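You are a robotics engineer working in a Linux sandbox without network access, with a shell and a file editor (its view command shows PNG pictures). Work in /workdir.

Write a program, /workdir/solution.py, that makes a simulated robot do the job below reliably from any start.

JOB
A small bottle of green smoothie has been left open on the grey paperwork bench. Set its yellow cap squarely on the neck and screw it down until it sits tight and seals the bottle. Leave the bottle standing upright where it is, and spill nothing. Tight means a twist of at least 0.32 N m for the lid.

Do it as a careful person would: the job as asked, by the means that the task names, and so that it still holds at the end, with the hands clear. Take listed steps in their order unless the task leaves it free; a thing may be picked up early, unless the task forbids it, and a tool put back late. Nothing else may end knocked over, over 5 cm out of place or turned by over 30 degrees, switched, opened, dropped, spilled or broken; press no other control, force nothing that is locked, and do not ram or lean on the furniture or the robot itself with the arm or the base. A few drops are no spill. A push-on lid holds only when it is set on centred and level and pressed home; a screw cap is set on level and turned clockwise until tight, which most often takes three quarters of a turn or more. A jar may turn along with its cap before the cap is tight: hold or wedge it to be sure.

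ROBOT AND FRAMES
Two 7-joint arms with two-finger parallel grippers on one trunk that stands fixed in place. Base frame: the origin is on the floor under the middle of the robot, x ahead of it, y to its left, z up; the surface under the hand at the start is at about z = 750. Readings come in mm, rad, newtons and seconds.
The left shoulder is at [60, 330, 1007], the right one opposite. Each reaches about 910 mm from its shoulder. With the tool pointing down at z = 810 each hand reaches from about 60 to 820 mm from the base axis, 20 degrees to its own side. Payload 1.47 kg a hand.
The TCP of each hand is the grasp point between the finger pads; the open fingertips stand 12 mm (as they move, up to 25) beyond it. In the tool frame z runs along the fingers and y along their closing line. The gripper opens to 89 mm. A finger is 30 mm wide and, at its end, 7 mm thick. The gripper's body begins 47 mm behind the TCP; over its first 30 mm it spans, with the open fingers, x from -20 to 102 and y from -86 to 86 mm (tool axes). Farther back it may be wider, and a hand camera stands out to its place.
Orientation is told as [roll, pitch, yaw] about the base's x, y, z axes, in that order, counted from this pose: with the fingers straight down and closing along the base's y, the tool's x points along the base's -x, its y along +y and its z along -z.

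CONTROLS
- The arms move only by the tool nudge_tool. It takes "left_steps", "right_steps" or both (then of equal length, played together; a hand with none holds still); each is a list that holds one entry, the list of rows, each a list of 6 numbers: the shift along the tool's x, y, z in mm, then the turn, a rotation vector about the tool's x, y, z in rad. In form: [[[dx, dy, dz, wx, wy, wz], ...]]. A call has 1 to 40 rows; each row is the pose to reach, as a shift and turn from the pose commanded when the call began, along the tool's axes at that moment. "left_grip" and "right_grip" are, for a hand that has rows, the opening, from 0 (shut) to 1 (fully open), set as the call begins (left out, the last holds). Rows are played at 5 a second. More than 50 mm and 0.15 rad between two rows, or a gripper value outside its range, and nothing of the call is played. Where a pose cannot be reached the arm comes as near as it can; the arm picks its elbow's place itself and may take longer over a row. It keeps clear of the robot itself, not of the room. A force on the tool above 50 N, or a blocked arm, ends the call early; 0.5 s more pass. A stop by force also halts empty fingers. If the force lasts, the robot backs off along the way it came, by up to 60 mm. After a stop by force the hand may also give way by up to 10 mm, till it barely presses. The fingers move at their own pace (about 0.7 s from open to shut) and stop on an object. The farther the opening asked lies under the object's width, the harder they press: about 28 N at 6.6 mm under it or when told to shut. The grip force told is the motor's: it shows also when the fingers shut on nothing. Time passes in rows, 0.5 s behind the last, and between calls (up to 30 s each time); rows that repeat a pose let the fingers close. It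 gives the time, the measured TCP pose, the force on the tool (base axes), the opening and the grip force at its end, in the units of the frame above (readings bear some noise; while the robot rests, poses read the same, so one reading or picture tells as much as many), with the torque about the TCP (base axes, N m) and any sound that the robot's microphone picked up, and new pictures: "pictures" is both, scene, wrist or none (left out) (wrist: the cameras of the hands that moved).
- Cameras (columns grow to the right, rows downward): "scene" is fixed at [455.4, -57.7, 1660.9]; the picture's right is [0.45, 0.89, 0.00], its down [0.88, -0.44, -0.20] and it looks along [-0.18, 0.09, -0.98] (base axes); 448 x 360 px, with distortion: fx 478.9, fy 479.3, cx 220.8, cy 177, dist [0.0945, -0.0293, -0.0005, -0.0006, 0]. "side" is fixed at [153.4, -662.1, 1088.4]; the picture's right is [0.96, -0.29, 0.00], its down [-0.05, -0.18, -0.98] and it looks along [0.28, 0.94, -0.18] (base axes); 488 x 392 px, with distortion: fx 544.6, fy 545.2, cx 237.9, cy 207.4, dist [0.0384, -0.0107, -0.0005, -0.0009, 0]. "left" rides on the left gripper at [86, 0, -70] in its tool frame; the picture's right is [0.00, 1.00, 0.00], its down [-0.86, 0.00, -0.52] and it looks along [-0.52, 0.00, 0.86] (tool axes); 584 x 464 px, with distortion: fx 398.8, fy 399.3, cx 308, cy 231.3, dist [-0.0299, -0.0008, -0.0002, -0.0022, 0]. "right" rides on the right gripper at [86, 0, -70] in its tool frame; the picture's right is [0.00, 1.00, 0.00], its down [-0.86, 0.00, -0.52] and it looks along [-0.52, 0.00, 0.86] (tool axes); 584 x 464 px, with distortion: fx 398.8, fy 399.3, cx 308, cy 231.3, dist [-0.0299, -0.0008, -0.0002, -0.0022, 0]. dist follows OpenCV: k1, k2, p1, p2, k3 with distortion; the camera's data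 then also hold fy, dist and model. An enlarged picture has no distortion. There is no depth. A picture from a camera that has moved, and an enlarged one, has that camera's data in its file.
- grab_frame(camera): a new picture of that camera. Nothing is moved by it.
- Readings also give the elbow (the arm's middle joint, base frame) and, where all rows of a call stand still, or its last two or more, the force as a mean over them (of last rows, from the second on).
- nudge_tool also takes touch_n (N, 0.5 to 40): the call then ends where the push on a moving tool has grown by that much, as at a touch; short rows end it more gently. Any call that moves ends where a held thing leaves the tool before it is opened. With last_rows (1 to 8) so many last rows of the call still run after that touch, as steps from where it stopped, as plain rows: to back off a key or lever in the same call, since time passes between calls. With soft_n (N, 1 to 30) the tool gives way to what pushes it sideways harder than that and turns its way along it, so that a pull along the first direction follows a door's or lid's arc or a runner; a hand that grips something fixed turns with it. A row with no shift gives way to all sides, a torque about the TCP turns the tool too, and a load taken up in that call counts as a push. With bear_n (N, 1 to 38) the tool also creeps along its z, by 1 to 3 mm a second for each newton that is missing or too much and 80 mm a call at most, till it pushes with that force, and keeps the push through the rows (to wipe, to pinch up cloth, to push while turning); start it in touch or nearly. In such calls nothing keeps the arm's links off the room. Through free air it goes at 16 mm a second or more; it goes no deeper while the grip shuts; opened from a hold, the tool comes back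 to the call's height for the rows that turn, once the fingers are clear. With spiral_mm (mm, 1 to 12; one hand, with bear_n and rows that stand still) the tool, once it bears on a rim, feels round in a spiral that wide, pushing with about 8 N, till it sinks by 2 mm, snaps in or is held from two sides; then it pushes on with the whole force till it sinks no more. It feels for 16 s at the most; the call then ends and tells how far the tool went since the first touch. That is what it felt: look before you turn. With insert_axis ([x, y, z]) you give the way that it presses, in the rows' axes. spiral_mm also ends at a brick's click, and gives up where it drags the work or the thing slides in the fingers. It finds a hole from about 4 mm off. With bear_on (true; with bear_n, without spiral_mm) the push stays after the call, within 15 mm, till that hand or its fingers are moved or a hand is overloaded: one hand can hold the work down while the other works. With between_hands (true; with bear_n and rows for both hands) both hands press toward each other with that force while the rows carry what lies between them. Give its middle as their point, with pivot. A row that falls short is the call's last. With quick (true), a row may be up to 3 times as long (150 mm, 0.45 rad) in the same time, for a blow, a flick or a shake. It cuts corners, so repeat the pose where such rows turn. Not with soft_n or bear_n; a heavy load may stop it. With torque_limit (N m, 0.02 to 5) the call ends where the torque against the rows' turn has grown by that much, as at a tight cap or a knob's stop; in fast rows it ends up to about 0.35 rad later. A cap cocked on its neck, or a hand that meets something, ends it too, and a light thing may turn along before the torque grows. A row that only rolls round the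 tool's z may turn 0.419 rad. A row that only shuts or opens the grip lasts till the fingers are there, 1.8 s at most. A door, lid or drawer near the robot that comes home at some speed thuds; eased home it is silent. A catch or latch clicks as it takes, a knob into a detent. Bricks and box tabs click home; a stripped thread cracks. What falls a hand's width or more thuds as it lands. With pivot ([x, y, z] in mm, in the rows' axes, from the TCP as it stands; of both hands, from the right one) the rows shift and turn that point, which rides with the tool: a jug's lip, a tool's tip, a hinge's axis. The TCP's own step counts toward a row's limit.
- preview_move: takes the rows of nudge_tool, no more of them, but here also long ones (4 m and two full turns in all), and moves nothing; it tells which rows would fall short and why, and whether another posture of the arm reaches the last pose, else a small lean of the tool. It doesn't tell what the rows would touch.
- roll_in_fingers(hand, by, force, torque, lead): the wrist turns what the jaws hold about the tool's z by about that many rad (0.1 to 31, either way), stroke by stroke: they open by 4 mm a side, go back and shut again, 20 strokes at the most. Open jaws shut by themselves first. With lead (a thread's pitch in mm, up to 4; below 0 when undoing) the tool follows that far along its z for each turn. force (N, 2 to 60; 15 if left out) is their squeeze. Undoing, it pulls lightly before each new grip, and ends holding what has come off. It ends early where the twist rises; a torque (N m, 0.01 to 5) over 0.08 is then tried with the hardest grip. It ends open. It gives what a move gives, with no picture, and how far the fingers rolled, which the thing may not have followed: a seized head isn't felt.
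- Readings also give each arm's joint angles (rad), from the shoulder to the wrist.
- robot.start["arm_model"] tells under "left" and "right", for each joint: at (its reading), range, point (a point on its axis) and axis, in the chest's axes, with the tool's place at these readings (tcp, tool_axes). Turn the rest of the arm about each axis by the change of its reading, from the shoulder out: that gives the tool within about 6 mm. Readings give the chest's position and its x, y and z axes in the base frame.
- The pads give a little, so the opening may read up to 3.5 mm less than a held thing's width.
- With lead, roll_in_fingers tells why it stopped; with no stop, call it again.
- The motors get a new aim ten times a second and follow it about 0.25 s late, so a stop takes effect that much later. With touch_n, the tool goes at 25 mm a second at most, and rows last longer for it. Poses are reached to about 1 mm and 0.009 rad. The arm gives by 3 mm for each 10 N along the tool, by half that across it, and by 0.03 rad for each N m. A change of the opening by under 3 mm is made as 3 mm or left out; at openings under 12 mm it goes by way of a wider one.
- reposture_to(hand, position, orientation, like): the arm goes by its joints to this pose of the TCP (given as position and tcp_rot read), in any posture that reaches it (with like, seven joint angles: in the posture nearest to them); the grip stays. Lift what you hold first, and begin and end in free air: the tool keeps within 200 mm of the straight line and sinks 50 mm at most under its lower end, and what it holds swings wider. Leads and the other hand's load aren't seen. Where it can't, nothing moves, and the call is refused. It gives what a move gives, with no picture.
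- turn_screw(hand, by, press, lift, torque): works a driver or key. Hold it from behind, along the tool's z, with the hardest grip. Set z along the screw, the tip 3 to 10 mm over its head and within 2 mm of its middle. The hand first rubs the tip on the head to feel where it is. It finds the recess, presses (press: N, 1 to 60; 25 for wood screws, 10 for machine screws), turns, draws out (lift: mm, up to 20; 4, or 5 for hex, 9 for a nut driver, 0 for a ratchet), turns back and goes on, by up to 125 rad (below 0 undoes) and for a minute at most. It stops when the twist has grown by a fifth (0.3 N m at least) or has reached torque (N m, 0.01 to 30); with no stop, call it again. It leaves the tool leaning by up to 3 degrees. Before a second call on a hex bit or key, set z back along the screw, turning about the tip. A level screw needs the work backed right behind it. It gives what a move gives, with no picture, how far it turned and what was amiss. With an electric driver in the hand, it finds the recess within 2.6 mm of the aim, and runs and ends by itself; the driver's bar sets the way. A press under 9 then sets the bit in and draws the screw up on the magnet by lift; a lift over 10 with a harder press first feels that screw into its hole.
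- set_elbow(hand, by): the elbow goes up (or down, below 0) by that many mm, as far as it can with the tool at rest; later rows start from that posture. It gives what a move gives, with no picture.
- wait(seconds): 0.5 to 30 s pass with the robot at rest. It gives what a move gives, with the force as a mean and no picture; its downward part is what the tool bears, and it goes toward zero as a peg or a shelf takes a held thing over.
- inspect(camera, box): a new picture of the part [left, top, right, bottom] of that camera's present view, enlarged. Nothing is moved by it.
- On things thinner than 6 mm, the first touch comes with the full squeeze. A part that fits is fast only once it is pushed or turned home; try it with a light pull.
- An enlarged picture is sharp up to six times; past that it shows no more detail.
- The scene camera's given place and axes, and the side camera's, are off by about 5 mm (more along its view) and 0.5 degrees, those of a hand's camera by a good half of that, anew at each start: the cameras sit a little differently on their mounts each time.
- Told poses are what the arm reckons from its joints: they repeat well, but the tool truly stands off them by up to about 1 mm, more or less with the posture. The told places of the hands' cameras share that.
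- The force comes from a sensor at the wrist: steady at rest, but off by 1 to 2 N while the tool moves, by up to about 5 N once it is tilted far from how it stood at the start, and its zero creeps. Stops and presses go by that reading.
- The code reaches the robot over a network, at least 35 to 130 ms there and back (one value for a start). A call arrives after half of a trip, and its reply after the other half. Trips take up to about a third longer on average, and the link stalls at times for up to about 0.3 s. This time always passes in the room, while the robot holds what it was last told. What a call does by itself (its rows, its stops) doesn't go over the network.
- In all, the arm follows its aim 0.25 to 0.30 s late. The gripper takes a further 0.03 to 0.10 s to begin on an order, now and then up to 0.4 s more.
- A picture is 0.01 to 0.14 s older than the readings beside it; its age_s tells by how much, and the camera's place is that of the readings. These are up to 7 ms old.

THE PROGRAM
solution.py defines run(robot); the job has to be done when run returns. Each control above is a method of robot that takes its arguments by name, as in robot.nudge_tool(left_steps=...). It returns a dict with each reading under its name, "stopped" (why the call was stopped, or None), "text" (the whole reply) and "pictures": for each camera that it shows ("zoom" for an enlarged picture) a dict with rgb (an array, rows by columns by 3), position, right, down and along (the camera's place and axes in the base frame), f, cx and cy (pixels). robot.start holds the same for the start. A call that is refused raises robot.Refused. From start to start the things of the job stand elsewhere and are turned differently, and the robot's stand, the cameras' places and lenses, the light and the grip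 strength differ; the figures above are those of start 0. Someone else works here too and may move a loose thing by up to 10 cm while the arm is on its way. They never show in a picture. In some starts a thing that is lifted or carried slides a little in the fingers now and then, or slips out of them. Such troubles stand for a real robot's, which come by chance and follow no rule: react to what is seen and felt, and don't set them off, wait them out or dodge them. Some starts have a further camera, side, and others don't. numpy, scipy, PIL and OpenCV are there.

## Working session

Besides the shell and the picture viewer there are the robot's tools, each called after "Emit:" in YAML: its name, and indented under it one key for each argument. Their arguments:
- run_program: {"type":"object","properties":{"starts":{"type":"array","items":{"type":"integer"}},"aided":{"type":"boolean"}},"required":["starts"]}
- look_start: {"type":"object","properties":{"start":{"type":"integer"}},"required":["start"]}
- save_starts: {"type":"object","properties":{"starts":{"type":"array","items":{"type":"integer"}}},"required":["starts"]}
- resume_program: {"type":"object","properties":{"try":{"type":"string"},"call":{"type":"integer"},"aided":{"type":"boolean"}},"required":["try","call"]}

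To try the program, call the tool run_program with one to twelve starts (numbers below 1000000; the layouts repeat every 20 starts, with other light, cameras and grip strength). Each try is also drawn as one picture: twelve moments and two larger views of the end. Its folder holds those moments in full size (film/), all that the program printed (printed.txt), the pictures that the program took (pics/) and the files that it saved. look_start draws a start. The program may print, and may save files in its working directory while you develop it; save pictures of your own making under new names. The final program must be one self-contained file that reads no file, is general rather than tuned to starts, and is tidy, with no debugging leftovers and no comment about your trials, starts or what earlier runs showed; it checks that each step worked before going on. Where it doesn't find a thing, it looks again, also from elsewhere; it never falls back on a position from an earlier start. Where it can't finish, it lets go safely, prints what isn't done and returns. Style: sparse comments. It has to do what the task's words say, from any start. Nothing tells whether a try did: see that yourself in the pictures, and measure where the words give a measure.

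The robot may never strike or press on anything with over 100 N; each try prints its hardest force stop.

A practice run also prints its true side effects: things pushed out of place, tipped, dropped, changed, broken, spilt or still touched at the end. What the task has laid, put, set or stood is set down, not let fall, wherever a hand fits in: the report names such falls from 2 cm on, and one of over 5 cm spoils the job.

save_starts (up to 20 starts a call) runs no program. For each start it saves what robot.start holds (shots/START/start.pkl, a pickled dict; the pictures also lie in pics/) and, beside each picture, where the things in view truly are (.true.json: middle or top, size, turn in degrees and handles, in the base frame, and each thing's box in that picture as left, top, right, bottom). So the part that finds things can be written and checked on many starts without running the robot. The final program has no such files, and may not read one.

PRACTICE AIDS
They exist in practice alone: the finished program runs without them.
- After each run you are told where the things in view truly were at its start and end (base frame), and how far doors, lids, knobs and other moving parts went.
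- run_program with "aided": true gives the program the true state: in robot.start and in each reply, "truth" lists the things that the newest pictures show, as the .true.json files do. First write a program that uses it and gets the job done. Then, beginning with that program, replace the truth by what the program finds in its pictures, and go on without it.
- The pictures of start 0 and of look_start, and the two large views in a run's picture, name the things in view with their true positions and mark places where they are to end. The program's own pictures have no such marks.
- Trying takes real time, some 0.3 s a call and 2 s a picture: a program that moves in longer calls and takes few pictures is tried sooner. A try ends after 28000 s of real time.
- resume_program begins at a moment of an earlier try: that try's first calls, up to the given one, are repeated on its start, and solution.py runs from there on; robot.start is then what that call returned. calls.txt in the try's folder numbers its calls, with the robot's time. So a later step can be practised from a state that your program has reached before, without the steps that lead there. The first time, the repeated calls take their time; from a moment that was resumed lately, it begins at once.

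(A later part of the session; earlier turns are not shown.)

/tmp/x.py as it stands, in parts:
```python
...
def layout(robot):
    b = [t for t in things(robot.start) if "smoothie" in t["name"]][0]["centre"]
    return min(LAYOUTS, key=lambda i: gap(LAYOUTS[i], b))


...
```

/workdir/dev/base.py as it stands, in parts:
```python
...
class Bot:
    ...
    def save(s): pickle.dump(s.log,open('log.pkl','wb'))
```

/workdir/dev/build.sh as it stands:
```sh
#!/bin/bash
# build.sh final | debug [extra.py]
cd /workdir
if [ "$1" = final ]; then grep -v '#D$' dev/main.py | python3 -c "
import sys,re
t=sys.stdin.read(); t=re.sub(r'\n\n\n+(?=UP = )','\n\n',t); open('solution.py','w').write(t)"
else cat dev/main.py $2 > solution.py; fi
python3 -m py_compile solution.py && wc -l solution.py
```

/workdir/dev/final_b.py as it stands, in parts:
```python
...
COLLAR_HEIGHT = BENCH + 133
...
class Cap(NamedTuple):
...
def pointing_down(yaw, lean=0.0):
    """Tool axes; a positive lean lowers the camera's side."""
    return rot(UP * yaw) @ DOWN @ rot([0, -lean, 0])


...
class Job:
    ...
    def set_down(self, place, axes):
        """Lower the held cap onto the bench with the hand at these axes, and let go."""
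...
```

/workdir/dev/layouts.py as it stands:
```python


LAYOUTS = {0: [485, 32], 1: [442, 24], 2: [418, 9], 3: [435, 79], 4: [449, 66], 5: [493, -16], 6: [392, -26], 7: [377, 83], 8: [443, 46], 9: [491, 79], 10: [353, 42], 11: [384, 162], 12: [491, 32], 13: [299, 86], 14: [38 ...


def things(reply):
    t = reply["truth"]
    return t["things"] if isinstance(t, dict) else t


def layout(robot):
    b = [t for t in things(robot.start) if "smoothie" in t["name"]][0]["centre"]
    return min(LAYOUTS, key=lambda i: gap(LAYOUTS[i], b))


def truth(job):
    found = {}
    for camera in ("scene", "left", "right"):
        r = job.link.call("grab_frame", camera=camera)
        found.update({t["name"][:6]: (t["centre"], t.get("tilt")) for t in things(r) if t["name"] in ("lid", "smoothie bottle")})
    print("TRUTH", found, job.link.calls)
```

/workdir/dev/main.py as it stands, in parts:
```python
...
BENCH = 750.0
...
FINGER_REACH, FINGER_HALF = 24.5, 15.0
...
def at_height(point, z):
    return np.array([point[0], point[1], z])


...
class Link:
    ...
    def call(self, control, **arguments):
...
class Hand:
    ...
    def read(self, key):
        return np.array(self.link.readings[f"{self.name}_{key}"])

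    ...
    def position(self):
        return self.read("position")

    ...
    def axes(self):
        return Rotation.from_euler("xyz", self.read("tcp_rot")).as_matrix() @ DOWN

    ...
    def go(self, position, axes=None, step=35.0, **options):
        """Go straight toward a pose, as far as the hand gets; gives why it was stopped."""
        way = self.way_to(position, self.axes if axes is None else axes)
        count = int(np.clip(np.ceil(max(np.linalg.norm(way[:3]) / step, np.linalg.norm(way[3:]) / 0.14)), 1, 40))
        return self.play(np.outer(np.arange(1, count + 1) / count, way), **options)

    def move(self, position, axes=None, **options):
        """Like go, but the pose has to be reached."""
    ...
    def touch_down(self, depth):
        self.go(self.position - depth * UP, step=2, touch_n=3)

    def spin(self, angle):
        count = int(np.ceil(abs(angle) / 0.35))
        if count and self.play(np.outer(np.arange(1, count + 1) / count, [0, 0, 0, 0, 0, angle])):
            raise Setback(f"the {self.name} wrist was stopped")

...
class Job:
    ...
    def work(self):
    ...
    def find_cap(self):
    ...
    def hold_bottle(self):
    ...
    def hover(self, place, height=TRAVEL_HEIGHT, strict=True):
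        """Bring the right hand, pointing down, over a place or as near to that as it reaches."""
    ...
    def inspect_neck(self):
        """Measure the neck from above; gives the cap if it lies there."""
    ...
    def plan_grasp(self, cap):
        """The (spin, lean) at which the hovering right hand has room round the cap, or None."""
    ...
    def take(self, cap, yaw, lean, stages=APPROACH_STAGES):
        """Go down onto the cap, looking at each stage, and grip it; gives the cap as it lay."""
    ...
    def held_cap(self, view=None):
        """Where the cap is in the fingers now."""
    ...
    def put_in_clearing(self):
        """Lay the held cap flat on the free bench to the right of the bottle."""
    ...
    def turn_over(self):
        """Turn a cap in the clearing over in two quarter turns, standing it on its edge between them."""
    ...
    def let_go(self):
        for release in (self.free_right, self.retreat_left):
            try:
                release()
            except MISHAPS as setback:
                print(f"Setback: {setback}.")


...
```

Emit:
resume_program:
  try: "030_start56"
  call: 45
  aided: true

```text
start 56: the program ran to its end; ended at 66 s after 7 calls; force stops 0; side effects: smoothie bottle is still touched; picture: runs/032_start56/film.png
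truly, at the start (base frame, mm): smoothie bottle middle [386.0, 184.0, 824.0], turned 46.0 degrees; lid middle [490.0, -10.0, 757.0], turned -180.0 degrees; set of order forms middle [675.0, -60.0, 752.0], turned -88.0 degrees; set of invoices middle [675.0, -230.0, 756.0], turned -90.0 degrees; set of invoices middle [675.0, -230.0, 752.0], turned -92.0 degrees; set of contract pages middle [675.0, 110.0, 752.0], turned -92.0 degrees; printing calculator power switch middle [809.0, -37.0, 787.0], turned to -12.0 degrees (shut -12.0, open 12.0); training certificate middle [675.0, 445.0, 750.0], its own corners [[568.0, 517.0, 750.0], [572.0, 369.0, 750.0], [782.0, 373.0, 750.0], [778.0, 521.0, 751.0]], 100% lying open; printing calculator total key middle [805.0, 60.0, 785.0], slid to -0.0 (shut 0.0, open 2.0); printing calculator plus key middle [830.0, 10.0, 785.0], slid to -0.0 (shut 0.0, open 2.0); printing calculator zero key middle [805.0, 85.0, 785.0], slid to -0.0 (shut 0.0, open 2.0); printing calculator three key middle [830.0, 35.0, 785.0], slid to -0.0 (shut 0.0, open 2.0); printing calculator two key middle [830.0, 60.0, 785.0], slid to -0.0 (shut 0.0, open 2.0); printing calculator times key middle [855.0, 10.0, 785.0], slid to -0.0 (shut 0.0, open 2.0); training certificate middle [675.0, 280.0, 750.0], its own corners [[574.0, 359.0, 751.0], [567.0, 211.0, 750.0], [776.0, 201.0, 750.0], [783.0, 349.0, 750.0]], 100% lying open; pencil middle [672.0, 590.0, 753.0], turned -179.0 degrees
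truly, at the end (base frame, mm): smoothie bottle middle [387.0, 183.0, 824.0], turned 47.0 degrees; lid middle [494.0, -66.0, 757.0], turned -39.0 degrees; set of order forms middle [675.0, -60.0, 752.0], turned -88.0 degrees; set of invoices middle [675.0, -230.0, 756.0], turned -90.0 degrees; set of invoices middle [675.0, -230.0, 752.0], turned -92.0 degrees; set of contract pages middle [675.0, 110.0, 752.0], turned -92.0 degrees; training certificate middle [675.0, 280.0, 750.0], its own corners [[574.0, 359.0, 751.0], [567.0, 211.0, 750.0], [776.0, 201.0, 750.0], [783.0, 349.0, 750.0]], 100% lying open; printing calculator power switch middle [809.0, -37.0, 787.0], turned to -12.0 degrees (shut -12.0, open 12.0); printing calculator middle [910.0, 25.0, 778.0], turned -90.0 degrees
truly, parts that move: printing calculator power switch turns from -12 (shut) to 12 (open) degrees: -12 at the start, -12 to -12 on the way, -12 at the end; printing calculator total key slides from 0 (shut) to 2 (open) mm: -0 at the start, -0 to -0 on the way, -0 at the end; printing calculator plus key slides from 0 (shut) to 2 (open) mm: -0 at the start, -0 to -0 on the way, -0 at the end; printing calculator zero key slides from 0 (shut) to 2 (open) mm: -0 at the start, -0 to -0 on the way, -0 at the end; printing calculator three key slides from 0 (shut) to 2 (open) mm: -0 at the start, -0 to -0 on the way, -0 at the end; printing calculator two key slides from 0 (shut) to 2 (open) mm: -0 at the start, -0 to -0 on the way, -0 at the end; printing calculator times key slides from 0 (shut) to 2 (open) mm: -0 at the start, -0 to -0 on the way, -0 at the end
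down0 [490.5 -68.  805. ] w 38.8 F [-0.1, 0.0, 0.2] None {'centre': [491.0, -66.0, 823.0], 'yaw': -39.0, 'tilt': 0, 'foot_top_z': [815.0, 831.0]}
down1 [490.6 -67.8 795.5] w 38.8 F [-0.1, -0.1, 0.2] None {'centre': [491.0, -66.0, 813.0], 'yaw': -39.0, 'tilt': 0, 'foot_top_z': [806.0, 821.0]}
down2 [490.3 -68.1 785.1] w 38.8 F [-0.3, -0.2, 0.4] None {'centre': [491.0, -66.0, 803.0], 'yaw': -39.0, 'tilt': 0, 'foot_top_z': [795.0, 811.0]}
down3 [490.4 -68.  779.3] w 38.8 F [0.2, 0.1, 0.0] None {'centre': [491.0, -66.0, 797.0], 'yaw': -39.0, 'tilt': 0, 'foot_top_z': [789.0, 805.0]}
down4 [490.5 -68.2 773.9] w 38.8 F [-0.3, -0.1, 0.4] stopped in row 3 (right hand): the force on the tool changed by as much as was asked; the commanded pose now lies on the row's line, as far along as the tool got {'centre': [491.0, -66.0, 792.0], 'yaw': -39.0, 'tilt': 0, 'foot_top_z': [784.0, 799.0]}
touch [490.5 -68.2 773.9] w 38.8 F [-0.4, -0.2, 0.4] stopped in row 2 (right hand): the force on the tool changed by as much as was asked; the commanded pose now lies on the row's line, as far along as the tool got {'centre': [491.0, -66.0, 792.0], 'yaw': -39.0, 'tilt': 0, 'foot_top_z': [784.0, 799.0]}
open [490.5 -68.2 773.9] w 56.0 F [-0.1, 0.0, 0.2] None {'centre': [494.0, -66.0, 757.0], 'yaw': -39.0, 'tilt': 0, 'foot_top_z': [750.0, 765.0]}
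```

```bash
cd /workdir; cp dev/final_b.py solution.py; cmp solution.py dev/final_b.py && echo restored; ls runs | tail -3
```

```text
restored
030_start61
031_start56
032_start56
```

```bash
cd /workdir; grep -n -A12 'def grasp_point' dev/main.py; grep -n -A16 'def set_down' dev/main.py; grep -n -B1 -A8 'def pointing_down' dev/main.py; grep -n '#D$' dev/main.py | cut -c1-150 | head -40; cat dev/sm.sh; for f in dev/x[1-7].py; do echo "== $f"; head -c 700 $f; done
```

```text
137:def grasp_point(cap, lean):
138-    """Where the cap's middle has to be in the tool's frame, so that the fingers stay off the bench."""
139-    if cap.on_edge:
140-        return np.array([0.0, 0.0, GRIP_DEPTH])
141-    x = 9.0 * lean / LEAN_TOWARD_CAMERA
142-    corner = (FINGER_HALF - x) * np.sin(lean)
143-    return np.array([x, 0.0, FINGER_REACH - (FINGER_REACH - GRIP_DEPTH - corner) / np.cos(lean)])
144-
145-
146-def hand_points(position, axes):
147-    grid = np.stack(np.meshgrid(*[np.linspace(0, 1, 6)] * 3), -1).reshape(-1, 3)
148-    return np.vstack([low + grid * (high - low) for low, high in HAND_BOXES]) @ axes.T + position
149-
841:    def set_down(self, place, axes):
842-        """Lower the held cap onto the bench with the hand at these axes, and let go."""
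843-        right = self.right
844-        right.move(at_height(place, BENCH + 45) - axes @ self.grasp.centre, axes, step=30)
845-        self.held_cap()
846-        right.touch_down(45)
847-        cap = self.held_cap()
848-        right.grip(CAP_OPENING)
849-        self.carrying, self.cap_place = False, cap.centre
850-        right.shift(-30 * right.axes[:, 2], step=15)
851-        return cap
852-
853-    def put_in_clearing(self):
854-        """Lay the held cap flat on the free bench to the right of the bottle."""
855-        right = self.right
856-        x, y, _ = self.bottle if self.clearing is None else self.clearing
857-        place = np.array([x, min(y, self.bottle[1] - 250), BENCH])
120-
121:def pointing_down(yaw, lean=0.0):
122-    """Tool axes; a positive lean lowers the camera's side."""
123-    return rot(UP * yaw) @ DOWN @ rot([0, -lean, 0])
124-
125-
126-def pointing_level(heading, dip=0.04):
127-    return pointing_down(heading + np.pi, dip - np.pi / 2)
128-
129-
10:np.set_printoptions(precision=2, suppress=True, linewidth=200)  #D
324:    print("      collar", collar, "%.2f" % share, "guess", guess, "score %.2f" % score.max())  #D
360:    print("      loose", cap.centre, cap.axis, "%.2f" % cap.fit, len(options))  #D
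372:    print("      on neck: both", centre, "%.2f" % share, "alone", alone.centre, alone.axis, "%.2f" % alone.fit)  #D
383:    print("      way up: fits %.2f %.2f contrast %.2f" % (upright.fit, inverted.fit, contrast))  #D
402:        self.calls = getattr(self, "calls", 0) + 1  #D
403:        extra = [l for l in reply["text"].split("\n") if l.startswith(("stopped", "heard"))]  #D
404:        if reply["stopped"] or extra: print("   !", self.calls, control, str(reply["stopped"])[:75], [l for l in extra if l.startswith("heard")]) 
464:            print("   SHORT", self.link.calls, position, self.position, self.read("contact_force"), [l[:200] for l in self.link.readings["text"].s
521:                if not isinstance(setback, Setback): import traceback; print(traceback.format_exc())  #D
558:        print("   bottle", self.bottle, ["%.2f" % s for s, _ in sightings])  #D
603:        print("   held", width, self.left.read("gripper_force"), self.left.read("contact_force"))  #D
614:            print("   slid", way, self.left.read("contact_force"))  #D
729:        print("   calibration", solution, "misfit", matrix @ solution - seen)  #D
762:                print("   plan spin %.1f lean %.2f room %.0f gap %.0f" % (spin, lean, abs(spin) + 60 * lean - _, gap(cap.centre, self.bottle)))  #
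764:        print("   plan None of", len(options), "gap %.0f" % gap(cap.centre, self.bottle))  #D
806:            print("      take", back, seen.centre, seen.axis, "%.2f" % seen.fit)  #D
814:        print("   gripped", right.position, width, right.read("gripper_force"), right.read("contact_force"))  #D
838:        print("      held", self.grasp.centre, self.grasp.axis, "seen", now.centre, "%.2f" % seen.fit)  #D
912:            print("   touch %.1f" % self.held_height(), right.position, right.read("contact_force"), right.read("wrist_torque"))  #D
930:        print("   on neck", cap.centre, cap.axis, "%.2f" % cap.fit, self.bottle)  #D
954:            if torques[-1] > 0.12: print("   twist %.2f %.2f" % (self.turned, right.roll), right.position, right.read("contact_force"), "%.3f" % t
973:        print("   end", cap.centre, cap.axis, "%.2f" % cap.fit, self.bottle)  #D
986:    import sys; sys.stdout = open("log.txt", "w", buffering=1)  #D
#!/bin/bash
# short view of the logs of a run
for d in /workdir/runs/$1_start*; do
  echo "== $(basename $d) touches $(grep -ac '^   touch' $d/log.txt) | $(grep -aE 'screwed|^Not |^RESULT' $d/log.txt | tr '\n' ' ')"
  grep -aE 'Setback|Traceback|Error|DROPPED|TRUTH|SHORT|plan |slid ' $d/log.txt | sed "s,np.float64,,g" | cut -c1-150
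  grep -a '^   !' $d/log.txt | grep -av 'changed by as much' | cut -c1-150
done
== dev/x1.py


def run(robot):
    j = Job(robot); r = j.right
    j.hold_bottle(); j.inspect_neck()
    cap = j.find_cap(); j.hover(cap.centre); spin, lean = j.plan_grasp(cap); yaw = r.yaw - spin; r.spin(spin)
    j.take(cap, yaw, lean); j.put_in_clearing(); print("in clearing", j.link.calls, r.position, r.read("joint angles"))
    j.turn_over()
    print("turned", j.link.calls, r.position, r.read("joint angles"))
    j.work()
== dev/x2.py


def run(robot):
    import sys
    sys.stdout = open("log.txt", "w", buffering=1)
    j = Job(robot); r = j.right
    j.hold_bottle(); j.inspect_neck()
    j.fetch_cap(None)
    j.hover(r.position, CARRY_HEIGHT); j.hover(j.bottle, CARRY_HEIGHT)
    v = r.look(); cap = j.held_cap(v); c = measure_collar(v, j.bottle, 6.0)
    print("N", j.bottle, "slid", v.slide(c, COLLAR_HEIGHT), "yaw", np.degrees(r.yaw), r.roll)
    axes = pointing_down(r.yaw)
    top = at_height(j.bottle, RIM_HEIGHT + CAP_HALF + 3) - axes @ j.grasp.centre
    r.move(top, axes, step=10); j.held_cap(); measure_collar(j.left.look(), j.bottle)
    print("CALL", j.link.calls)
    for dx, dy in [(0, 0), (1, 0), (0, 1), (-1, 0), == dev/x3.py


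def run(robot):
    """Let the cap fall beside the bottle."""
    import sys; sys.stdout = open("log.txt", "w", buffering=1)
    n = layout(robot); j = Job(robot); r = j.right
    angle, radius = {3: (-90, 49), 12: (-10, 50), 5: (40, 45), 13: (-150, 50), 14: (-60, 49), 19: (180, 50), 9: (20, 45), 18: (-45, 49), 16: (90, 55), 11: (-135, 25), 1: (-90, 14)}.get(n, (-90, 30))
    seat = j.seat_cap
    def falling():
        j.seat_cap = seat
        j.hover(r.position, CARRY_HEIGHT)
        j.hover(j.bottle + radius * rot(UP * np.radians(angle))[:, 0], CARRY_HEIGHT)
        r.grip(46); r.grip(0); j.link.call("wait", seconds=2)
        print("DROPPED", n, angle, radius, r.position); truth(j)
  == dev/x4.py


def run(robot):
    """Wrong first estimates, as if someone had moved the things."""
    import sys; sys.stdout = open("log.txt", "w", buffering=1)
    n = layout(robot); j = Job(robot); r = j.right
    bottle_off, cap_off, late = {
        0: ([0, 100, 0], None, None), 2: ([-70, -70, 0], None, None), 3: ([100, 0, 0], [0, -100, 0], None),
        7: ([0, -100, 0], [-100, 0, 0], None), 10: (None, None, [70, -70, 0]), 15: (None, None, [-20, -25, 0]),
        17: ([-100, 0, 0], [0, 100, 0], None), 4: ("blind", None, None)}.get(n, (None, None, None))
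    find, findc = j.find_bottle, j.find_cap
    def wrong_bottle():
        j.find_bottle = find; find()
        j.bottle = j.bottle + bottle_off== dev/x5.py


def run(robot):
    """Faked early binding, short strokes, a cap set on askew."""
    import sys; sys.stdout = open("log.txt", "w", buffering=1)
    n = layout(robot); j = Job(robot); r = j.right
    g = globals(); screw, aim, regrip = j.screw_cap, j.aim_at_neck, j.regrip_on_neck
    def binding():
        j.screw_cap = screw; g["LEAST_TURN"] = 6
        try: screw()
        finally: g["LEAST_TURN"] = 2.4; truth(j)
    def short():
        g["ROLL_LIMIT"] = 1.0
        try: screw()
        finally: g["ROLL_LIMIT"] = 2.8
    def askew():
        j.aim_at_neck = aim; aim()
        c = r.position + r.axes @ j.grasp.centre; axes = rot([0.0, 0.14, 0]) @ r.axes
        r.move(c + 2 * UP - axes @== dev/x6.py


def run(robot):
    """The bottle is really moved after the first pictures."""
    import sys; sys.stdout = open("log.txt", "w", buffering=1)
    n = layout(robot); k = Job(robot)
    way = {13: [-60, 80, 0], 16: [0, 100, 0], 18: [20, 98, 0], 5: [-93, -36, 0], 2: [-58, -81, 0], 6: [-62, -78, 0], 19: [-90, 0, 0], 10: [-70, -70, 0]}[n]
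    k.hold_bottle(); k.slide_bottle(np.array(way, float)); k.retreat_left()
    k.left.move(k.left.position + [0, 60, 80])
    j = Job(robot); j.link.readings.update(k.link.readings); j.left_level = True
    print("DROPPED moved bottle", way); truth(j)
    try: print("RESULT", j.work(), j.torque)
    except Hopeless as e: print("RESULT hopeless", e); j.let_go(== dev/x7.py


def run(robot):
    """Aim errors on purpose; a cap that cannot be found."""
    import sys; sys.stdout = open("log.txt", "w", buffering=1)
    n = layout(robot); j = Job(robot); r = j.right
    off = {0: (2.5, 0), 2: (0, 2.0), 3: (-2.2, -1.5), 7: (6, 3)}.get(n)
    aim = j.aim_at_neck
    def wrong():
        j.aim_at_neck = aim; print("DROPPED aim off", off)
        return aim() + r.axes[:, :2] @ off
    if off: j.aim_at_neck = wrong
    if n == 1: globals()["spot_caps"] = lambda view, bottle: []
    try: print("RESULT", j.work(), j.torque)
    except Hopeless as e: print("RESULT hopeless", e); j.let_go()
```

```bash
cd /workdir; python3 - <<'E'
p='dev/main.py'
t=open(p).read()
old='''        """Lower the held cap onto the bench with the hand at these axes, and let go."""
        right = self.right
        right.move(at_height(place, BENCH + 45) - axes @ self.grasp.centre, axes, step=30)
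        self.held_cap()
        right.touch_down(45)
'''
new='''        """Lower the hand, at these axes, till the held cap or the fingertips are down at the bench, and let go."""
        right = self.right
        lowest = BENCH + np.abs(axes[2]) @ [FINGER_HALF, 0.0, FINGER_REACH]
        right.move(at_height(place - axes @ self.grasp.centre, lowest + 40), axes, step=30)
        self.held_cap()
        right.touch_down(right.position[2] - lowest)
'''
assert t.count(old)==1
open(p,'w').write(t.replace(old,new))
E
sed -n '975,1010p' dev/main.py
cat > dev/x8.py <<'E'


def run(robot):
    """Start 56 as it is; elsewhere, turn the cap over twice before the job."""
    import sys; sys.stdout = open("log.txt", "w", buffering=1)
    n = layout(robot); j = Job(robot); r = j.right
    down = j.set_down
    def watched(place, axes):
        cap = down(place, axes)
        lid = [t for t in j.link.call("grab_frame", camera="right").get("truth", []) if t["name"] == "lid"]
        print("TRUTH set down", j.link.calls, [(t["centre"], t.get("tilt")) for t in lid])
        return cap
    j.set_down = watched
    if n != 16:
        j.hold_bottle(); j.inspect_neck()
        cap = j.find_cap(); j.hover(cap.centre); spin, lean = j.plan_grasp(cap); yaw = r.yaw - spin; r.spin(spin)
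        j.take(cap, yaw, lean); j.put_in_clearing(); j.turn_over()
    try: print("RESULT", j.work(), j.torque)
    except Hopeless as e: print("RESULT hopeless", e); j.let_go()
E
grep -n 'def layout\|def truth' dev/*.py
```

```text
        self.hover(self.bottle - [0, 120, 0], TRAVEL_HEIGHT + 50)
        return cap.fit > 0.45 and cap.tilt < 0.1 and gap(cap.centre, self.bottle) < 20

    def let_go(self):
        for release in (self.free_right, self.retreat_left):
            try:
                release()
            except MISHAPS as setback:
                print(f"Setback: {setback}.")


def run(robot):
    import sys; sys.stdout = open("log.txt", "w", buffering=1)  #D
    job = Job(robot)
    try:
        standing = job.work()
    except Hopeless as reason:
        job.let_go()
        undone = "the cap is not screwed tight" if job.torque is None else "the hands are not clear of the bottle"
        print(f"Not done: {undone}, as {reason}.")
        return
    print(f"The cap is screwed tight at {job.torque:.2f} N m.")
    if not standing:
        print("Not confirmed: the last picture does not show the capped bottle upright in its place.")
dev/layouts.py:11:def layout(robot):
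dev/layouts.py:16:def truth(job):
```

```bash
cd /workdir; sed -n 9,25p dev/layouts.py; dev/build.sh debug "dev/layouts.py dev/x8.py"
```

```text
def layout(robot):
    b = [t for t in things(robot.start) if "smoothie" in t["name"]][0]["centre"]
    return min(LAYOUTS, key=lambda i: gap(LAYOUTS[i], b))


def truth(job):
    found = {}
    for camera in ("scene", "left", "right"):
        r = job.link.call("grab_frame", camera=camera)
        found.update({t["name"][:6]: (t["centre"], t.get("tilt")) for t in things(r) if t["name"] in ("lid", "smoothie bottle")})
    print("TRUTH", found, job.link.calls)
1038 solution.py
```

Emit:
run_program:
  starts: [56,3,12]
  aided: true

```text
start 56: the program ran to its end; ended at 102 s after 78 calls; force stops 0; side effects: none; picture: runs/033_start56/film.png
truly, at the start (base frame, mm): smoothie bottle middle [386.0, 184.0, 824.0], turned 46.0 degrees; lid middle [490.0, -10.0, 757.0], turned -180.0 degrees; set of order forms middle [675.0, -60.0, 752.0], turned -88.0 degrees; set of invoices middle [675.0, -230.0, 756.0], turned -90.0 degrees; set of invoices middle [675.0, -230.0, 752.0], turned -92.0 degrees; set of contract pages middle [675.0, 110.0, 752.0], turned -92.0 degrees; printing calculator power switch middle [809.0, -37.0, 787.0], turned to -12.0 degrees (shut -12.0, open 12.0); training certificate middle [675.0, 445.0, 750.0], its own corners [[568.0, 517.0, 750.0], [572.0, 369.0, 750.0], [782.0, 373.0, 750.0], [778.0, 521.0, 751.0]], 100% lying open; printing calculator total key middle [805.0, 60.0, 785.0], slid to -0.0 (shut 0.0, open 2.0); printing calculator plus key middle [830.0, 10.0, 785.0], slid to -0.0 (shut 0.0, open 2.0); printing calculator zero key middle [805.0,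 85.0, 785.0], slid to -0.0 (shut 0.0, open 2.0); printing calculator three key middle [830.0, 35.0, 785.0], slid to -0.0 (shut 0.0, open 2.0); printing calculator two key middle [830.0, 60.0, 785.0], slid to -0.0 (shut 0.0, open 2.0); printing calculator times key middle [855.0, 10.0, 785.0], slid to -0.0 (shut 0.0, open 2.0); training certificate middle [675.0, 280.0, 750.0], its own corners [[574.0, 359.0, 751.0], [567.0, 211.0, 750.0], [776.0, 201.0, 750.0], [783.0, 349.0, 750.0]], 100% lying open; pencil middle [672.0, 590.0, 753.0], turned -179.0 degrees
truly, at the end (base frame, mm): smoothie bottle middle [388.0, 182.0, 824.0], turned 47.0 degrees; lid middle [388.0, 182.0, 894.0], turned -85.0 degrees; training certificate middle [675.0, 280.0, 750.0], its own corners [[574.0, 359.0, 751.0], [567.0, 211.0, 750.0], [776.0, 201.0, 750.0], [783.0, 349.0, 750.0]], 100% lying open; set of contract pages middle [675.0, 110.0, 752.0], turned -92.0 degrees; set of order forms middle [675.0, -60.0, 752.0], turned -88.0 degrees
truly, parts that move: printing calculator power switch turns from -12 (shut) to 12 (open) degrees: -12 at the start, -12 to -12 on the way, -12 at the end; printing calculator total key slides from 0 (shut) to 2 (open) mm: -0 at the start, -0 to -0 on the way, -0 at the end; printing calculator plus key slides from 0 (shut) to 2 (open) mm: -0 at the start, -0 to -0 on the way, -0 at the end; printing calculator zero key slides from 0 (shut) to 2 (open) mm: -0 at the start, -0 to -0 on the way, -0 at the end; printing calculator three key slides from 0 (shut) to 2 (open) mm: -0 at the start, -0 to -0 on the way, -0 at the end; printing calculator two key slides from 0 (shut) to 2 (open) mm: -0 at the start, -0 to -0 on the way, -0 at the end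; printing calculator times key slides from 0 (shut) to 2 (open) mm: -0 at the start, -0 to -0 on the way, -0 at the end; printing calculator one key slides from 0 (shut) to 2 (open) mm: -0 at the start, -0 to -0 on the way, -0 at the end

start 3: the program ran to its end; ended at 264 s after 196 calls; force stops 0; side effects: none; picture: runs/033_start3/film.png
truly, at the start (base frame, mm): smoothie bottle middle [435.0, 79.0, 824.0], turned -53.0 degrees; lid middle [440.0, -60.0, 757.0], turned 180.0 degrees; set of order forms middle [625.0, -110.0, 752.0], turned -88.0 degrees; set of invoices middle [625.0, -280.0, 756.0], turned -90.0 degrees; set of invoices middle [625.0, -280.0, 752.0], turned -92.0 degrees; set of contract pages middle [625.0, 60.0, 752.0], turned -92.0 degrees; printing calculator power switch middle [759.0, -87.0, 787.0], turned to -12.0 degrees (shut -12.0, open 12.0); training certificate middle [625.0, 230.0, 750.0], its own corners [[524.0, 309.0, 751.0], [517.0, 161.0, 750.0], [726.0, 151.0, 750.0], [734.0, 298.0, 750.0]], 100% lying open; printing calculator total key middle [755.0, 10.0, 785.0], slid to -0.0 (shut 0.0, open 2.0); printing calculator plus key middle [780.0, -40.0, 785.0], slid to -0.0 (shut 0.0, open 2.0)
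truly, at the end (base frame, mm): smoothie bottle middle [432.0, 80.0, 824.0], turned -57.0 degrees; lid middle [432.0, 80.0, 894.0], turned 104.0 degrees; training certificate middle [625.0, 230.0, 750.0], its own corners [[524.0, 309.0, 751.0], [517.0, 161.0, 750.0], [726.0, 151.0, 750.0], [734.0, 298.0, 750.0]], 100% lying open; set of contract pages middle [625.0, 60.0, 752.0], turned -92.0 degrees; set of order forms middle [625.0, -110.0, 752.0], turned -88.0 degrees; training certificate middle [625.0, 395.0, 750.0], its own corners [[519.0, 466.0, 750.0], [522.0, 318.0, 750.0], [732.0, 323.0, 750.0], [728.0, 471.0, 751.0]], 100% lying open; printing calculator zero key middle [755.0, 35.0, 785.0], slid to -0.0 (shut 0.0, open 2.0); printing calculator total key middle [755.0, 10.0, 785.0], slid to -0.0 (shut 0.0, open 2.0); label printer print key middle [833.0, 147.0, 838.0], slid to -0.0 (shut 0.0, open 2.0); printing calculator one key middle [780.0, 35.0, 785.0], slid to -0.0 (shut 0.0, open 2.0); printing calculator power switch middle [759.0, -87.0, 787.0], turned to -12.0 degrees (shut -12.0, open 12.0); set of invoices middle [625.0, -280.0, 756.0], turned -90.0 degrees; set of invoices middle [625.0, -280.0, 752.0], turned -92.0 degrees; printing calculator two key middle [780.0, 10.0, 785.0], slid to -0.0 (shut 0.0, open 2.0); printing calculator plus key middle [780.0, -40.0, 785.0], slid to -0.0 (shut 0.0, open 2.0); printing calculator three key middle [780.0, -15.0, 785.0], slid to -0.0 (shut 0.0, open 2.0)
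truly, parts that move: printing calculator power switch turns from -12 (shut) to 12 (open) degrees: -12 at the start, -12 to -12 on the way, -12 at the end; printing calculator total key slides from 0 (shut) to 2 (open) mm: -0 at the start, -0 to -0 on the way, -0 at the end; printing calculator plus key slides from 0 (shut) to 2 (open) mm: -0 at the start, -0 to -0 on the way, -0 at the end; label printer print key slides from 0 (shut) to 2 (open) mm: -0 at the start, -0 to -0 on the way, -0 at the end; printing calculator zero key slides from 0 (shut) to 2 (open) mm: -0 at the start, -0 to -0 on the way, -0 at the end; printing calculator one key slides from 0 (shut) to 2 (open) mm: -0 at the start, -0 to -0 on the way, -0 at the end; printing calculator two key slides from 0 (shut) to 2 (open) mm: -0 at the start, -0 to -0 on the way, -0 at the end; printing calculator four key slides from 0 (shut) to 2 (open) mm: -0 at the start, -0 to -0 on the way, -0 at the end

start 12: the program crashed; ended at 82 s after 64 calls; force stops 0; side effects: smoothie bottle is still touched; picture: runs/033_start12/film.png
truly, at the start (base frame, mm): smoothie bottle middle [491.0, 32.0, 824.0], turned -8.0 degrees; lid middle [490.0, -60.0, 757.0], turned 180.0 degrees; training certificate middle [675.0, 230.0, 750.0], its own corners [[574.0, 309.0, 751.0], [567.0, 161.0, 750.0], [776.0, 151.0, 750.0], [784.0, 298.0, 750.0]], 100% lying open; set of invoices middle [675.0, -280.0, 756.0], turned -90.0 degrees; set of order forms middle [675.0, -110.0, 752.0], turned -88.0 degrees; set of invoices middle [675.0, -280.0, 752.0], turned -92.0 degrees; set of contract pages middle [675.0, 60.0, 752.0], turned -92.0 degrees; training certificate middle [675.0,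 395.0, 750.0], its own corners [[569.0, 466.0, 750.0], [572.0, 318.0, 750.0], [782.0, 323.0, 750.0], [778.0, 471.0, 751.0]], 100% lying open
truly, at the end (base frame, mm): smoothie bottle middle [491.0, 32.0, 824.0], turned -8.0 degrees; lid middle [481.0, -246.0, 757.0], turned -37.0 degrees; set of contract pages middle [675.0, 60.0, 752.0], turned -92.0 degrees; set of order forms middle [675.0, -110.0, 752.0], turned -88.0 degrees; set of invoices middle [675.0, -280.0, 756.0], turned -90.0 degrees; set of invoices middle [675.0, -280.0, 752.0], turned -92.0 degrees; training certificate middle [675.0, 230.0, 750.0], its own corners [[574.0, 309.0, 751.0], [567.0, 161.0, 750.0], [776.0, 151.0, 750.0], [784.0, 298.0, 750.0]], 100% lying open; printing calculator zero key middle [805.0, 35.0, 785.0], slid to -0.0 (shut 0.0, open 2.0); printing calculator total key middle [805.0, 10.0, 785.0], slid to -0.0 (shut 0.0, open 2.0); printing calculator power switch middle [809.0, -87.0, 787.0], turned to -12.0 degrees (shut -12.0, open 12.0); printing calculator one key middle [830.0, 35.0, 785.0], slid to -0.0 (shut 0.0, open 2.0); printing calculator two key middle [830.0, 10.0, 785.0], slid to -0.0 (shut 0.0, open 2.0); printing calculator three key middle [830.0, -15.0, 785.0], slid to -0.0 (shut 0.0, open 2.0); printing calculator plus key middle [830.0, -40.0, 785.0], slid to -0.0 (shut 0.0, open 2.0); printing calculator four key middle [855.0, 35.0, 785.0], slid to -0.0 (shut 0.0, open 2.0); printing calculator five key middle [855.0, 10.0, 785.0], slid to -0.0 (shut 0.0, open 2.0)
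truly, parts that move: printing calculator zero key slides from 0 (shut) to 2 (open) mm: -0 at the start, -0 to -0 on the way, -0 at the end; printing calculator total key slides from 0 (shut) to 2 (open) mm: -0 at the start, -0 to -0 on the way, -0 at the end; printing calculator one key slides from 0 (shut) to 2 (open) mm: -0 at the start, -0 to -0 on the way, -0 at the end; printing calculator two key slides from 0 (shut) to 2 (open) mm: -0 at the start, -0 to -0 on the way, -0 at the end; printing calculator four key slides from 0 (shut) to 2 (open) mm: -0 at the start, -0 to -0 on the way, -0 at the end; printing calculator three key slides from 0 (shut) to 2 (open) mm: -0 at the start, -0 to -0 on the way, -0 at the end; printing calculator five key slides from 0 (shut) to 2 (open) mm: -0 at the start, -0 to -0 on the way, -0 at the end; printing calculator plus key slides from 0 (shut) to 2 (open) mm: -0 at the start, -0 to -0 on the way, -0 at the end
Traceback (most recent call last):
  File "solution.py", line 1036, in run
    j.take(cap, yaw, lean); j.put_in_clearing(); j.turn_over()
                                                 ~~~~~~~~~~~^^
  File "solution.py", line 875, in turn_over
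    self.take(cap, yaw, LEAN_TOWARD_CAMERA, stages=(50, 20))
    ~~~~~~~~~^^^^^^^^^^^^^^^^^^^^^^^^^^^^^^^^^^^^^^^^^^^^^^^
  File "solution.py", line 808, in take
    raise Setback("the cap is no longer where it was")
<run_path>.Setback: the cap is no longer where it was
```

```bash
cd /workdir; dev/sm.sh 033; echo; tail -32 runs/033_start12/log.txt | cut -c1-170; echo; grep -aE 'held|TRUTH|^   !|gripped' runs/033_start3/log.txt | cut -c1-150 | head -60; python3 - <<'E'
from PIL import Image, ImageDraw
import glob,os
fs=sorted(glob.glob('runs/033_start12/pics/*_right.png'))[-12:]
W,H=292,232
im=Image.new('RGB',(W*4,H*3))
for i,f in enumerate(fs):
    t=Image.open(f).convert('RGB').resize((W,H))
    ImageDraw.Draw(t).text((4,4),os.path.basename(f)[:3],fill=(255,0,0))
    im.paste(t,((i%4)*W,(i//4)*H))
im.save('dev/m12.png')
E
```

```text
== 033_start12 touches 0 | 
   plan spin -0.1 lean 0.15 room 22 gap 92
TRUTH set down 48 [([490.0, -220.0, 757.0], 0)]
TRUTH set down 62 [([481.0, -246.0, 757.0], 180)]
== 033_start3 touches 4 | RESULT True 0.54 
   plan spin 0.0 lean 0.00 room 22 gap 139
TRUTH set down 46 [([440.0, -172.0, 757.0], 0)]
TRUTH set down 60 [([441.0, -171.0, 770.0], 90)]
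TRUTH set down 74 [([437.0, -171.0, 757.0], 180)]
   plan spin 0.0 lean 0.00 room 22 gap 252
TRUTH set down 102 [([441.0, -170.0, 757.0], 180)]
TRUTH set down 116 [([444.0, -173.0, 770.0], 90)]
TRUTH set down 130 [([439.0, -171.0, 757.0], 0)]
   plan spin 0.0 lean 0.00 room 22 gap 250
== 033_start56 touches 1 | RESULT True 0.57 
   plan spin 0.0 lean 0.00 room 22 gap 219

      collar [490.95  37.48 890.46] 1.00 guess [489.62  27.42 881.5 ] score 0.94
      collar [489.3   30.7  883.61] 1.00 guess [489.45  32.98 883.  ] score 0.91
      collar [489.2   29.22 883.57] 1.00 guess [489.3  32.2 884.5] score 0.88
      collar [488.85  30.24 883.25] 1.00 guess [489.2   35.22 884.5 ] score 0.95
      collar [490.07  30.31 883.78] 0.94 guess [490.35  27.24 881.5 ] score 1.07
      collar [489.55  28.13 882.48] 0.98 guess [488.57  24.31 880.  ] score 1.03
   held 53.5 27.2 [-2.3  2.6  1.9]
      collar [489.5   36.02 889.27] 0.91 guess [491.05  35.63 881.5 ] score 0.72
      collar [494.98  30.66 889.33] 0.93 guess [495.55  31.13 886.  ] score 0.81
      collar [487.4   30.96 885.15] 1.00 guess [488.05  32.63 877.  ] score 0.97
   calibration [490.68  31.59  -2.94  -2.81   4.91] misfit [-0.33 -0.08  0.    0.2  -0.22  0.01  0.13  0.3  -0.01]
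      loose [490.19 -60.73 756.01] [ 0. -0.  1.] 1.00 2
   plan spin -0.1 lean 0.15 room 22 gap 92
      take 170 [489.61 -60.48 757.76] [ 0. -0.  1.] 1.00
      take 70 [489.73 -60.54 758.05] [-0. -0.  1.] 1.00
      take 20 [489.81 -60.12 758.03] [-0. -0.  1.] 1.00
      way up: fits 1.00 0.68 contrast -0.08
   gripped [490.6 -60.6 779.8] 40.1 28.0 [-0.1  0.  -0.1]
      held [ 2.89  0.   21.58] [-0.15  0.   -0.99] seen [ 1.99 -0.   22.48] 0.81
      held [ 2.89  0.   21.58] [-0.15  0.   -0.99] seen [ 2.21  0.   22.4 ] 0.81
   ! 44 nudge_tool stopped in row 20 (right hand): the force on the tool changed by as much as []
      held [ 2.89  0.   21.58] [-0.15  0.   -0.99] seen [ 2.01  0.   22.16] 0.82
TRUTH set down 48 [([490.0, -220.0, 757.0], 0)]
      take 50 [ 489.6  -218.5   756.15] [-0. -0. -1.] 0.74
      take 20 [ 489.45 -217.67  756.64] [-0. -0. -1.] 0.70
      way up: fits 1.00 0.70 contrast -0.26
   gripped [ 489.5 -214.5  782. ] 40.1 28.5 [-0.1 -0.2 -0.2]
      held [ 9.57 -0.   22.94] [-0.57  0.   -0.82] seen [ 9.55  0.   22.27] 0.98
   ! 58 nudge_tool stopped in row 20 (right hand): the force on the tool changed by as much as []
      held [ 9.57 -0.   22.94] [-0.57  0.   -0.82] seen [ 9.77  0.   22.51] 0.97
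TRUTH set down 62 [([481.0, -246.0, 757.0], 180)]
      take 50 [ 480.53 -252.55  758.9 ] [-0.02 -1.    0.  ] 0.46

   held 52.4 27.1 [0.2 0.  0. ]
   gripped [440.9 -60.7 777.8] 40.4 27.7 [ 0.  -0.3  0.2]
      held [ 0.01  0.   20.  ] [-0.01 -0.   -1.  ] seen [-1.48  0.   19.66] 0.78
      held [ 0.01  0.   20.  ] [-0.01 -0.   -1.  ] seen [-1.59  0.   20.1 ] 0.79
   ! 42 nudge_tool stopped in row 21 (right hand): the force on the tool changed by as much as []
      held [ 0.01  0.   20.  ] [-0.01 -0.   -1.  ] seen [-1.09  0.   19.91] 0.80
TRUTH set down 46 [([440.0, -172.0, 757.0], 0)]
   gripped [ 440.  -166.9  781.8] 40.4 28.1 [ 0.4 -0.3  0.1]
      held [ 9.12  0.   22.85] [-0.58 -0.   -0.82] seen [ 8.83  0.   22.84] 0.99
      held [ 9.12  0.   22.85] [-0.58 -0.   -0.82] seen [ 9.01  0.   22.91] 0.97
TRUTH set down 60 [([441.0, -171.0, 770.0], 90)]
   gripped [ 441.  -162.3  786.4] 40.4 27.9 [0.4 0.  0.3]
      held [ 0.45  0.   19.61] [-0.82 -0.    0.57] seen [ 1.38  0.   18.55] 0.93
   ! 70 nudge_tool stopped in row 21 (right hand): the force on the tool changed by as much as []
      held [ 0.45  0.   19.61] [-0.82 -0.    0.57] seen [ 1.64  0.   18.69] 0.93
TRUTH set down 74 [([437.0, -171.0, 757.0], 180)]
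   gripped [ 437.9 -170.8  777.7] 40.4 27.4 [ 0.2 -0.3  0.2]
      held [-0.46 -0.   20.  ] [0. 0. 1.] seen [-0.61  0.   20.71] 0.80
      held [-0.46 -0.   20.  ] [0. 0. 1.] seen [-0.92  0.   20.61] 0.81
   ! 98 nudge_tool stopped in row 20 (right hand): the force on the tool changed by as much as []
      held [-0.46 -0.   20.  ] [0. 0. 1.] seen [-0.38  0.   20.61] 0.81
TRUTH set down 102 [([441.0, -170.0, 757.0], 180)]
   gripped [ 441.5 -165.2  781.8] 40.4 28.1 [ 0.7 -0.2  0.1]
      held [ 9.51  0.   22.71] [0.57 0.   0.82] seen [ 9.98  0.   21.47] 0.92
   ! 112 nudge_tool stopped in row 21 (right hand): the force on the tool changed by as much as []
      held [ 9.51  0.   22.71] [0.57 0.   0.82] seen [10.41  0.   21.64] 0.90
TRUTH set down 116 [([444.0, -173.0, 770.0], 90)]
   gripped [ 444.8 -162.3  786.2] 40.0 27.5 [ 0.8 -0.3  0. ]
      held [-0.04 -0.   19.57] [ 0.82  0.   -0.57] seen [-0.18  0.   20.23] 0.91
      held [-0.04 -0.   19.57] [ 0.82  0.   -0.57] seen [-0.22  0.   20.11] 0.96
TRUTH set down 130 [([439.0, -171.0, 757.0], 0)]
   gripped [ 440.1 -170.7  777.1] 40.0 27.5 [0.6 0.  0.1]
      held [-0.36 -0.   19.38] [-0. -0. -1.] seen [-0.85  0.   19.57] 0.77
      held [-0.36 -0.   19.38] [-0. -0. -1.] seen [-0.71 -0.   20.  ] 0.79
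      held [-0.36 -0.   19.38] [-0. -0. -1.] seen [-0.82 -0.   19.51] 0.78
   ! 156 nudge_tool stopped in row 5 (right hand): the force on the tool changed by as much as  []
   ! 158 nudge_tool stopped in row 4 (right hand): the force on the tool changed by as much as  []
   ! 160 nudge_tool stopped in row 4 (right hand): the force on the tool changed by as much as  []
   ! 162 nudge_tool stopped in row 8 (right hand): the force on the tool changed by as much as  []
      held [-0.36 -0.   19.38] [-0. -0. -1.] seen [-0.78  0.   19.35] 0.76
```

View /workdir/dev/m12.png

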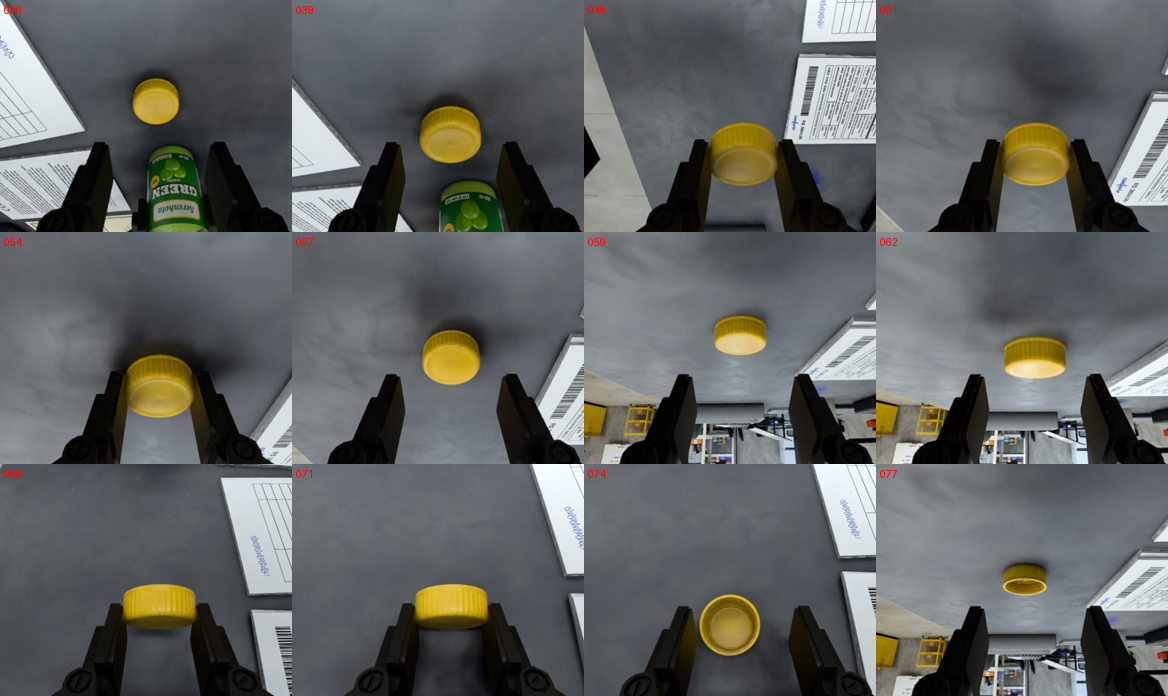

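```bash
cd /workdir; cat > dev/x9.py <<'E'


def run(robot):
    import sys; sys.stdout = open("log.txt", "w", buffering=1)
    j = Job(robot); r = j.right
    j.first_views = []
    j.bottle = np.array([387.0, 183.0, COLLAR_HEIGHT]); j.left_level = j.left_near = j.bottle_held = j.carrying = True
    j.grasp = Cap(np.array([0.0, 0, 20]), np.array([0.0, 0, -1]), 1.0)
    j.set_down(np.array([490.0, -67, BENCH]), pointing_down(r.yaw, 0.0))
    print("TRUTH pos", r.position); truth(j)
    try: print("RESULT", j.work(), j.torque)
    except Hopeless as e: print("RESULT hopeless", e); j.let_go()
E
dev/build.sh debug "dev/layouts.py dev/x9.py"
```

```text
1031 solution.py
```

Emit:
resume_program:
  try: "030_start56"
  call: 42
  aided: true

```text
start 56: the program ran to its end; ended at 289 s after 165 calls; force stops 0; side effects: none; picture: runs/034_start56/film.png
truly, at the start (base frame, mm): smoothie bottle middle [386.0, 184.0, 824.0], turned 46.0 degrees; lid middle [490.0, -10.0, 757.0], turned -180.0 degrees; set of order forms middle [675.0, -60.0, 752.0], turned -88.0 degrees; set of invoices middle [675.0, -230.0, 756.0], turned -90.0 degrees; set of invoices middle [675.0, -230.0, 752.0], turned -92.0 degrees; set of contract pages middle [675.0, 110.0, 752.0], turned -92.0 degrees; printing calculator power switch middle [809.0, -37.0, 787.0], turned to -12.0 degrees (shut -12.0, open 12.0); training certificate middle [675.0, 445.0, 750.0], its own corners [[568.0, 517.0, 750.0], [572.0, 369.0, 750.0], [782.0, 373.0, 750.0], [778.0, 521.0, 751.0]], 100% lying open; printing calculator total key middle [805.0, 60.0, 785.0], slid to -0.0 (shut 0.0, open 2.0); printing calculator plus key middle [830.0, 10.0, 785.0], slid to -0.0 (shut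 0.0, open 2.0); printing calculator zero key middle [805.0, 85.0, 785.0], slid to -0.0 (shut 0.0, open 2.0); printing calculator three key middle [830.0, 35.0, 785.0], slid to -0.0 (shut 0.0, open 2.0); printing calculator two key middle [830.0, 60.0, 785.0], slid to -0.0 (shut 0.0, open 2.0); printing calculator times key middle [855.0, 10.0, 785.0], slid to -0.0 (shut 0.0, open 2.0); training certificate middle [675.0, 280.0, 750.0], its own corners [[574.0, 359.0, 751.0], [567.0, 211.0, 750.0], [776.0, 201.0, 750.0], [783.0, 349.0, 750.0]], 100% lying open; pencil middle [672.0, 590.0, 753.0], turned -179.0 degrees
truly, at the end (base frame, mm): smoothie bottle middle [387.0, 183.0, 824.0], turned 47.0 degrees; lid middle [387.0, 183.0, 894.0], turned 88.0 degrees; training certificate middle [675.0, 280.0, 750.0], its own corners [[574.0, 359.0, 751.0], [567.0, 211.0, 750.0], [776.0, 201.0, 750.0], [783.0, 349.0, 750.0]], 100% lying open; set of contract pages middle [675.0, 110.0, 752.0], turned -92.0 degrees; set of order forms middle [675.0, -60.0, 752.0], turned -88.0 degrees
truly, parts that move: printing calculator power switch turns from -12 (shut) to 12 (open) degrees: -12 at the start, -12 to -12 on the way, -12 at the end; printing calculator total key slides from 0 (shut) to 2 (open) mm: -0 at the start, -0 to -0 on the way, -0 at the end; printing calculator plus key slides from 0 (shut) to 2 (open) mm: -0 at the start, -0 to -0 on the way, -0 at the end; printing calculator zero key slides from 0 (shut) to 2 (open) mm: -0 at the start, -0 to -0 on the way, -0 at the end; printing calculator three key slides from 0 (shut) to 2 (open) mm: -0 at the start, -0 to -0 on the way, -0 at the end; printing calculator two key slides from 0 (shut) to 2 (open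) mm: -0 at the start, -0 to -0 on the way, -0 at the end; printing calculator times key slides from 0 (shut) to 2 (open) mm: -0 at the start, -0 to -0 on the way, -0 at the end; printing calculator one key slides from 0 (shut) to 2 (open) mm: -0 at the start, -0 to -0 on the way, -0 at the end
```

```bash
cd /workdir; dev/sm.sh 034; head -8 runs/034_start56/log.txt | cut -c1-170; dev/build.sh final; diff solution.py dev/final_b.py; awk 'length>120' solution.py | wc -l
```

```text
== 034_start56 touches 1 | RESULT True 0.5 
TRUTH pos [489.7 -67.7 803.8]
TRUTH {'smooth': ([387.0, 183.0, 824.0], 0), 'lid': ([498.0, -66.0, 757.0], 180)} 9
   plan spin 0.0 lean 0.00 room 22 gap 272
Setback: the cap slipped out of the fingers.
   plan spin 0.0 lean 0.00 room 22 gap 254
   plan spin 0.0 lean 0.00 room 22 gap 275
   ! 51 nudge_tool stopped in row 14 (right hand): the held thing left the tool; the commanded []
      held [ 0.  0. 20.] [ 0.  0. -1.] seen [ 0.2  0.  -0.3] 0.26
      held [ 0.  0. 20.] [ 0.  0. -1.] seen [ 0. -0. 20.] 0.00
TRUTH pos [489.7 -67.7 803.8]
TRUTH {'smooth': ([387.0, 183.0, 824.0], 0), 'lid': ([498.0, -66.0, 757.0], 180)} 9
      collar [383.77 183.93 884.18] 0.91 guess [384.  184.5 878.5] score 0.84
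      collar [389.31 183.69 877.98] 1.00 guess [390.  184.5 875.5] score 0.86
      collar [387.45 179.49 881.59] 0.92 guess [387.  180.  875.5] score 0.86
   calibration [387.68 182.9   -2.77  -1.3   -1.75] misfit [-0.42  0.3   0.01 -0.03 -0.49 -0.    0.45  0.2  -0.  ]
973 solution.py
822c822
<         """Lower the hand, at these axes, till the held cap or the fingertips are down at the bench, and let go."""
---
>         """Lower the held cap onto the bench with the hand at these axes, and let go."""
824,825c824
<         lowest = BENCH + np.abs(axes[2]) @ [FINGER_HALF, 0.0, FINGER_REACH]
<         right.move(at_height(place - axes @ self.grasp.centre, lowest + 40), axes, step=30)
---
>         right.move(at_height(place, BENCH + 45) - axes @ self.grasp.centre, axes, step=30)
827c826
<         right.touch_down(right.position[2] - lowest)
---
>         right.touch_down(45)
0
```

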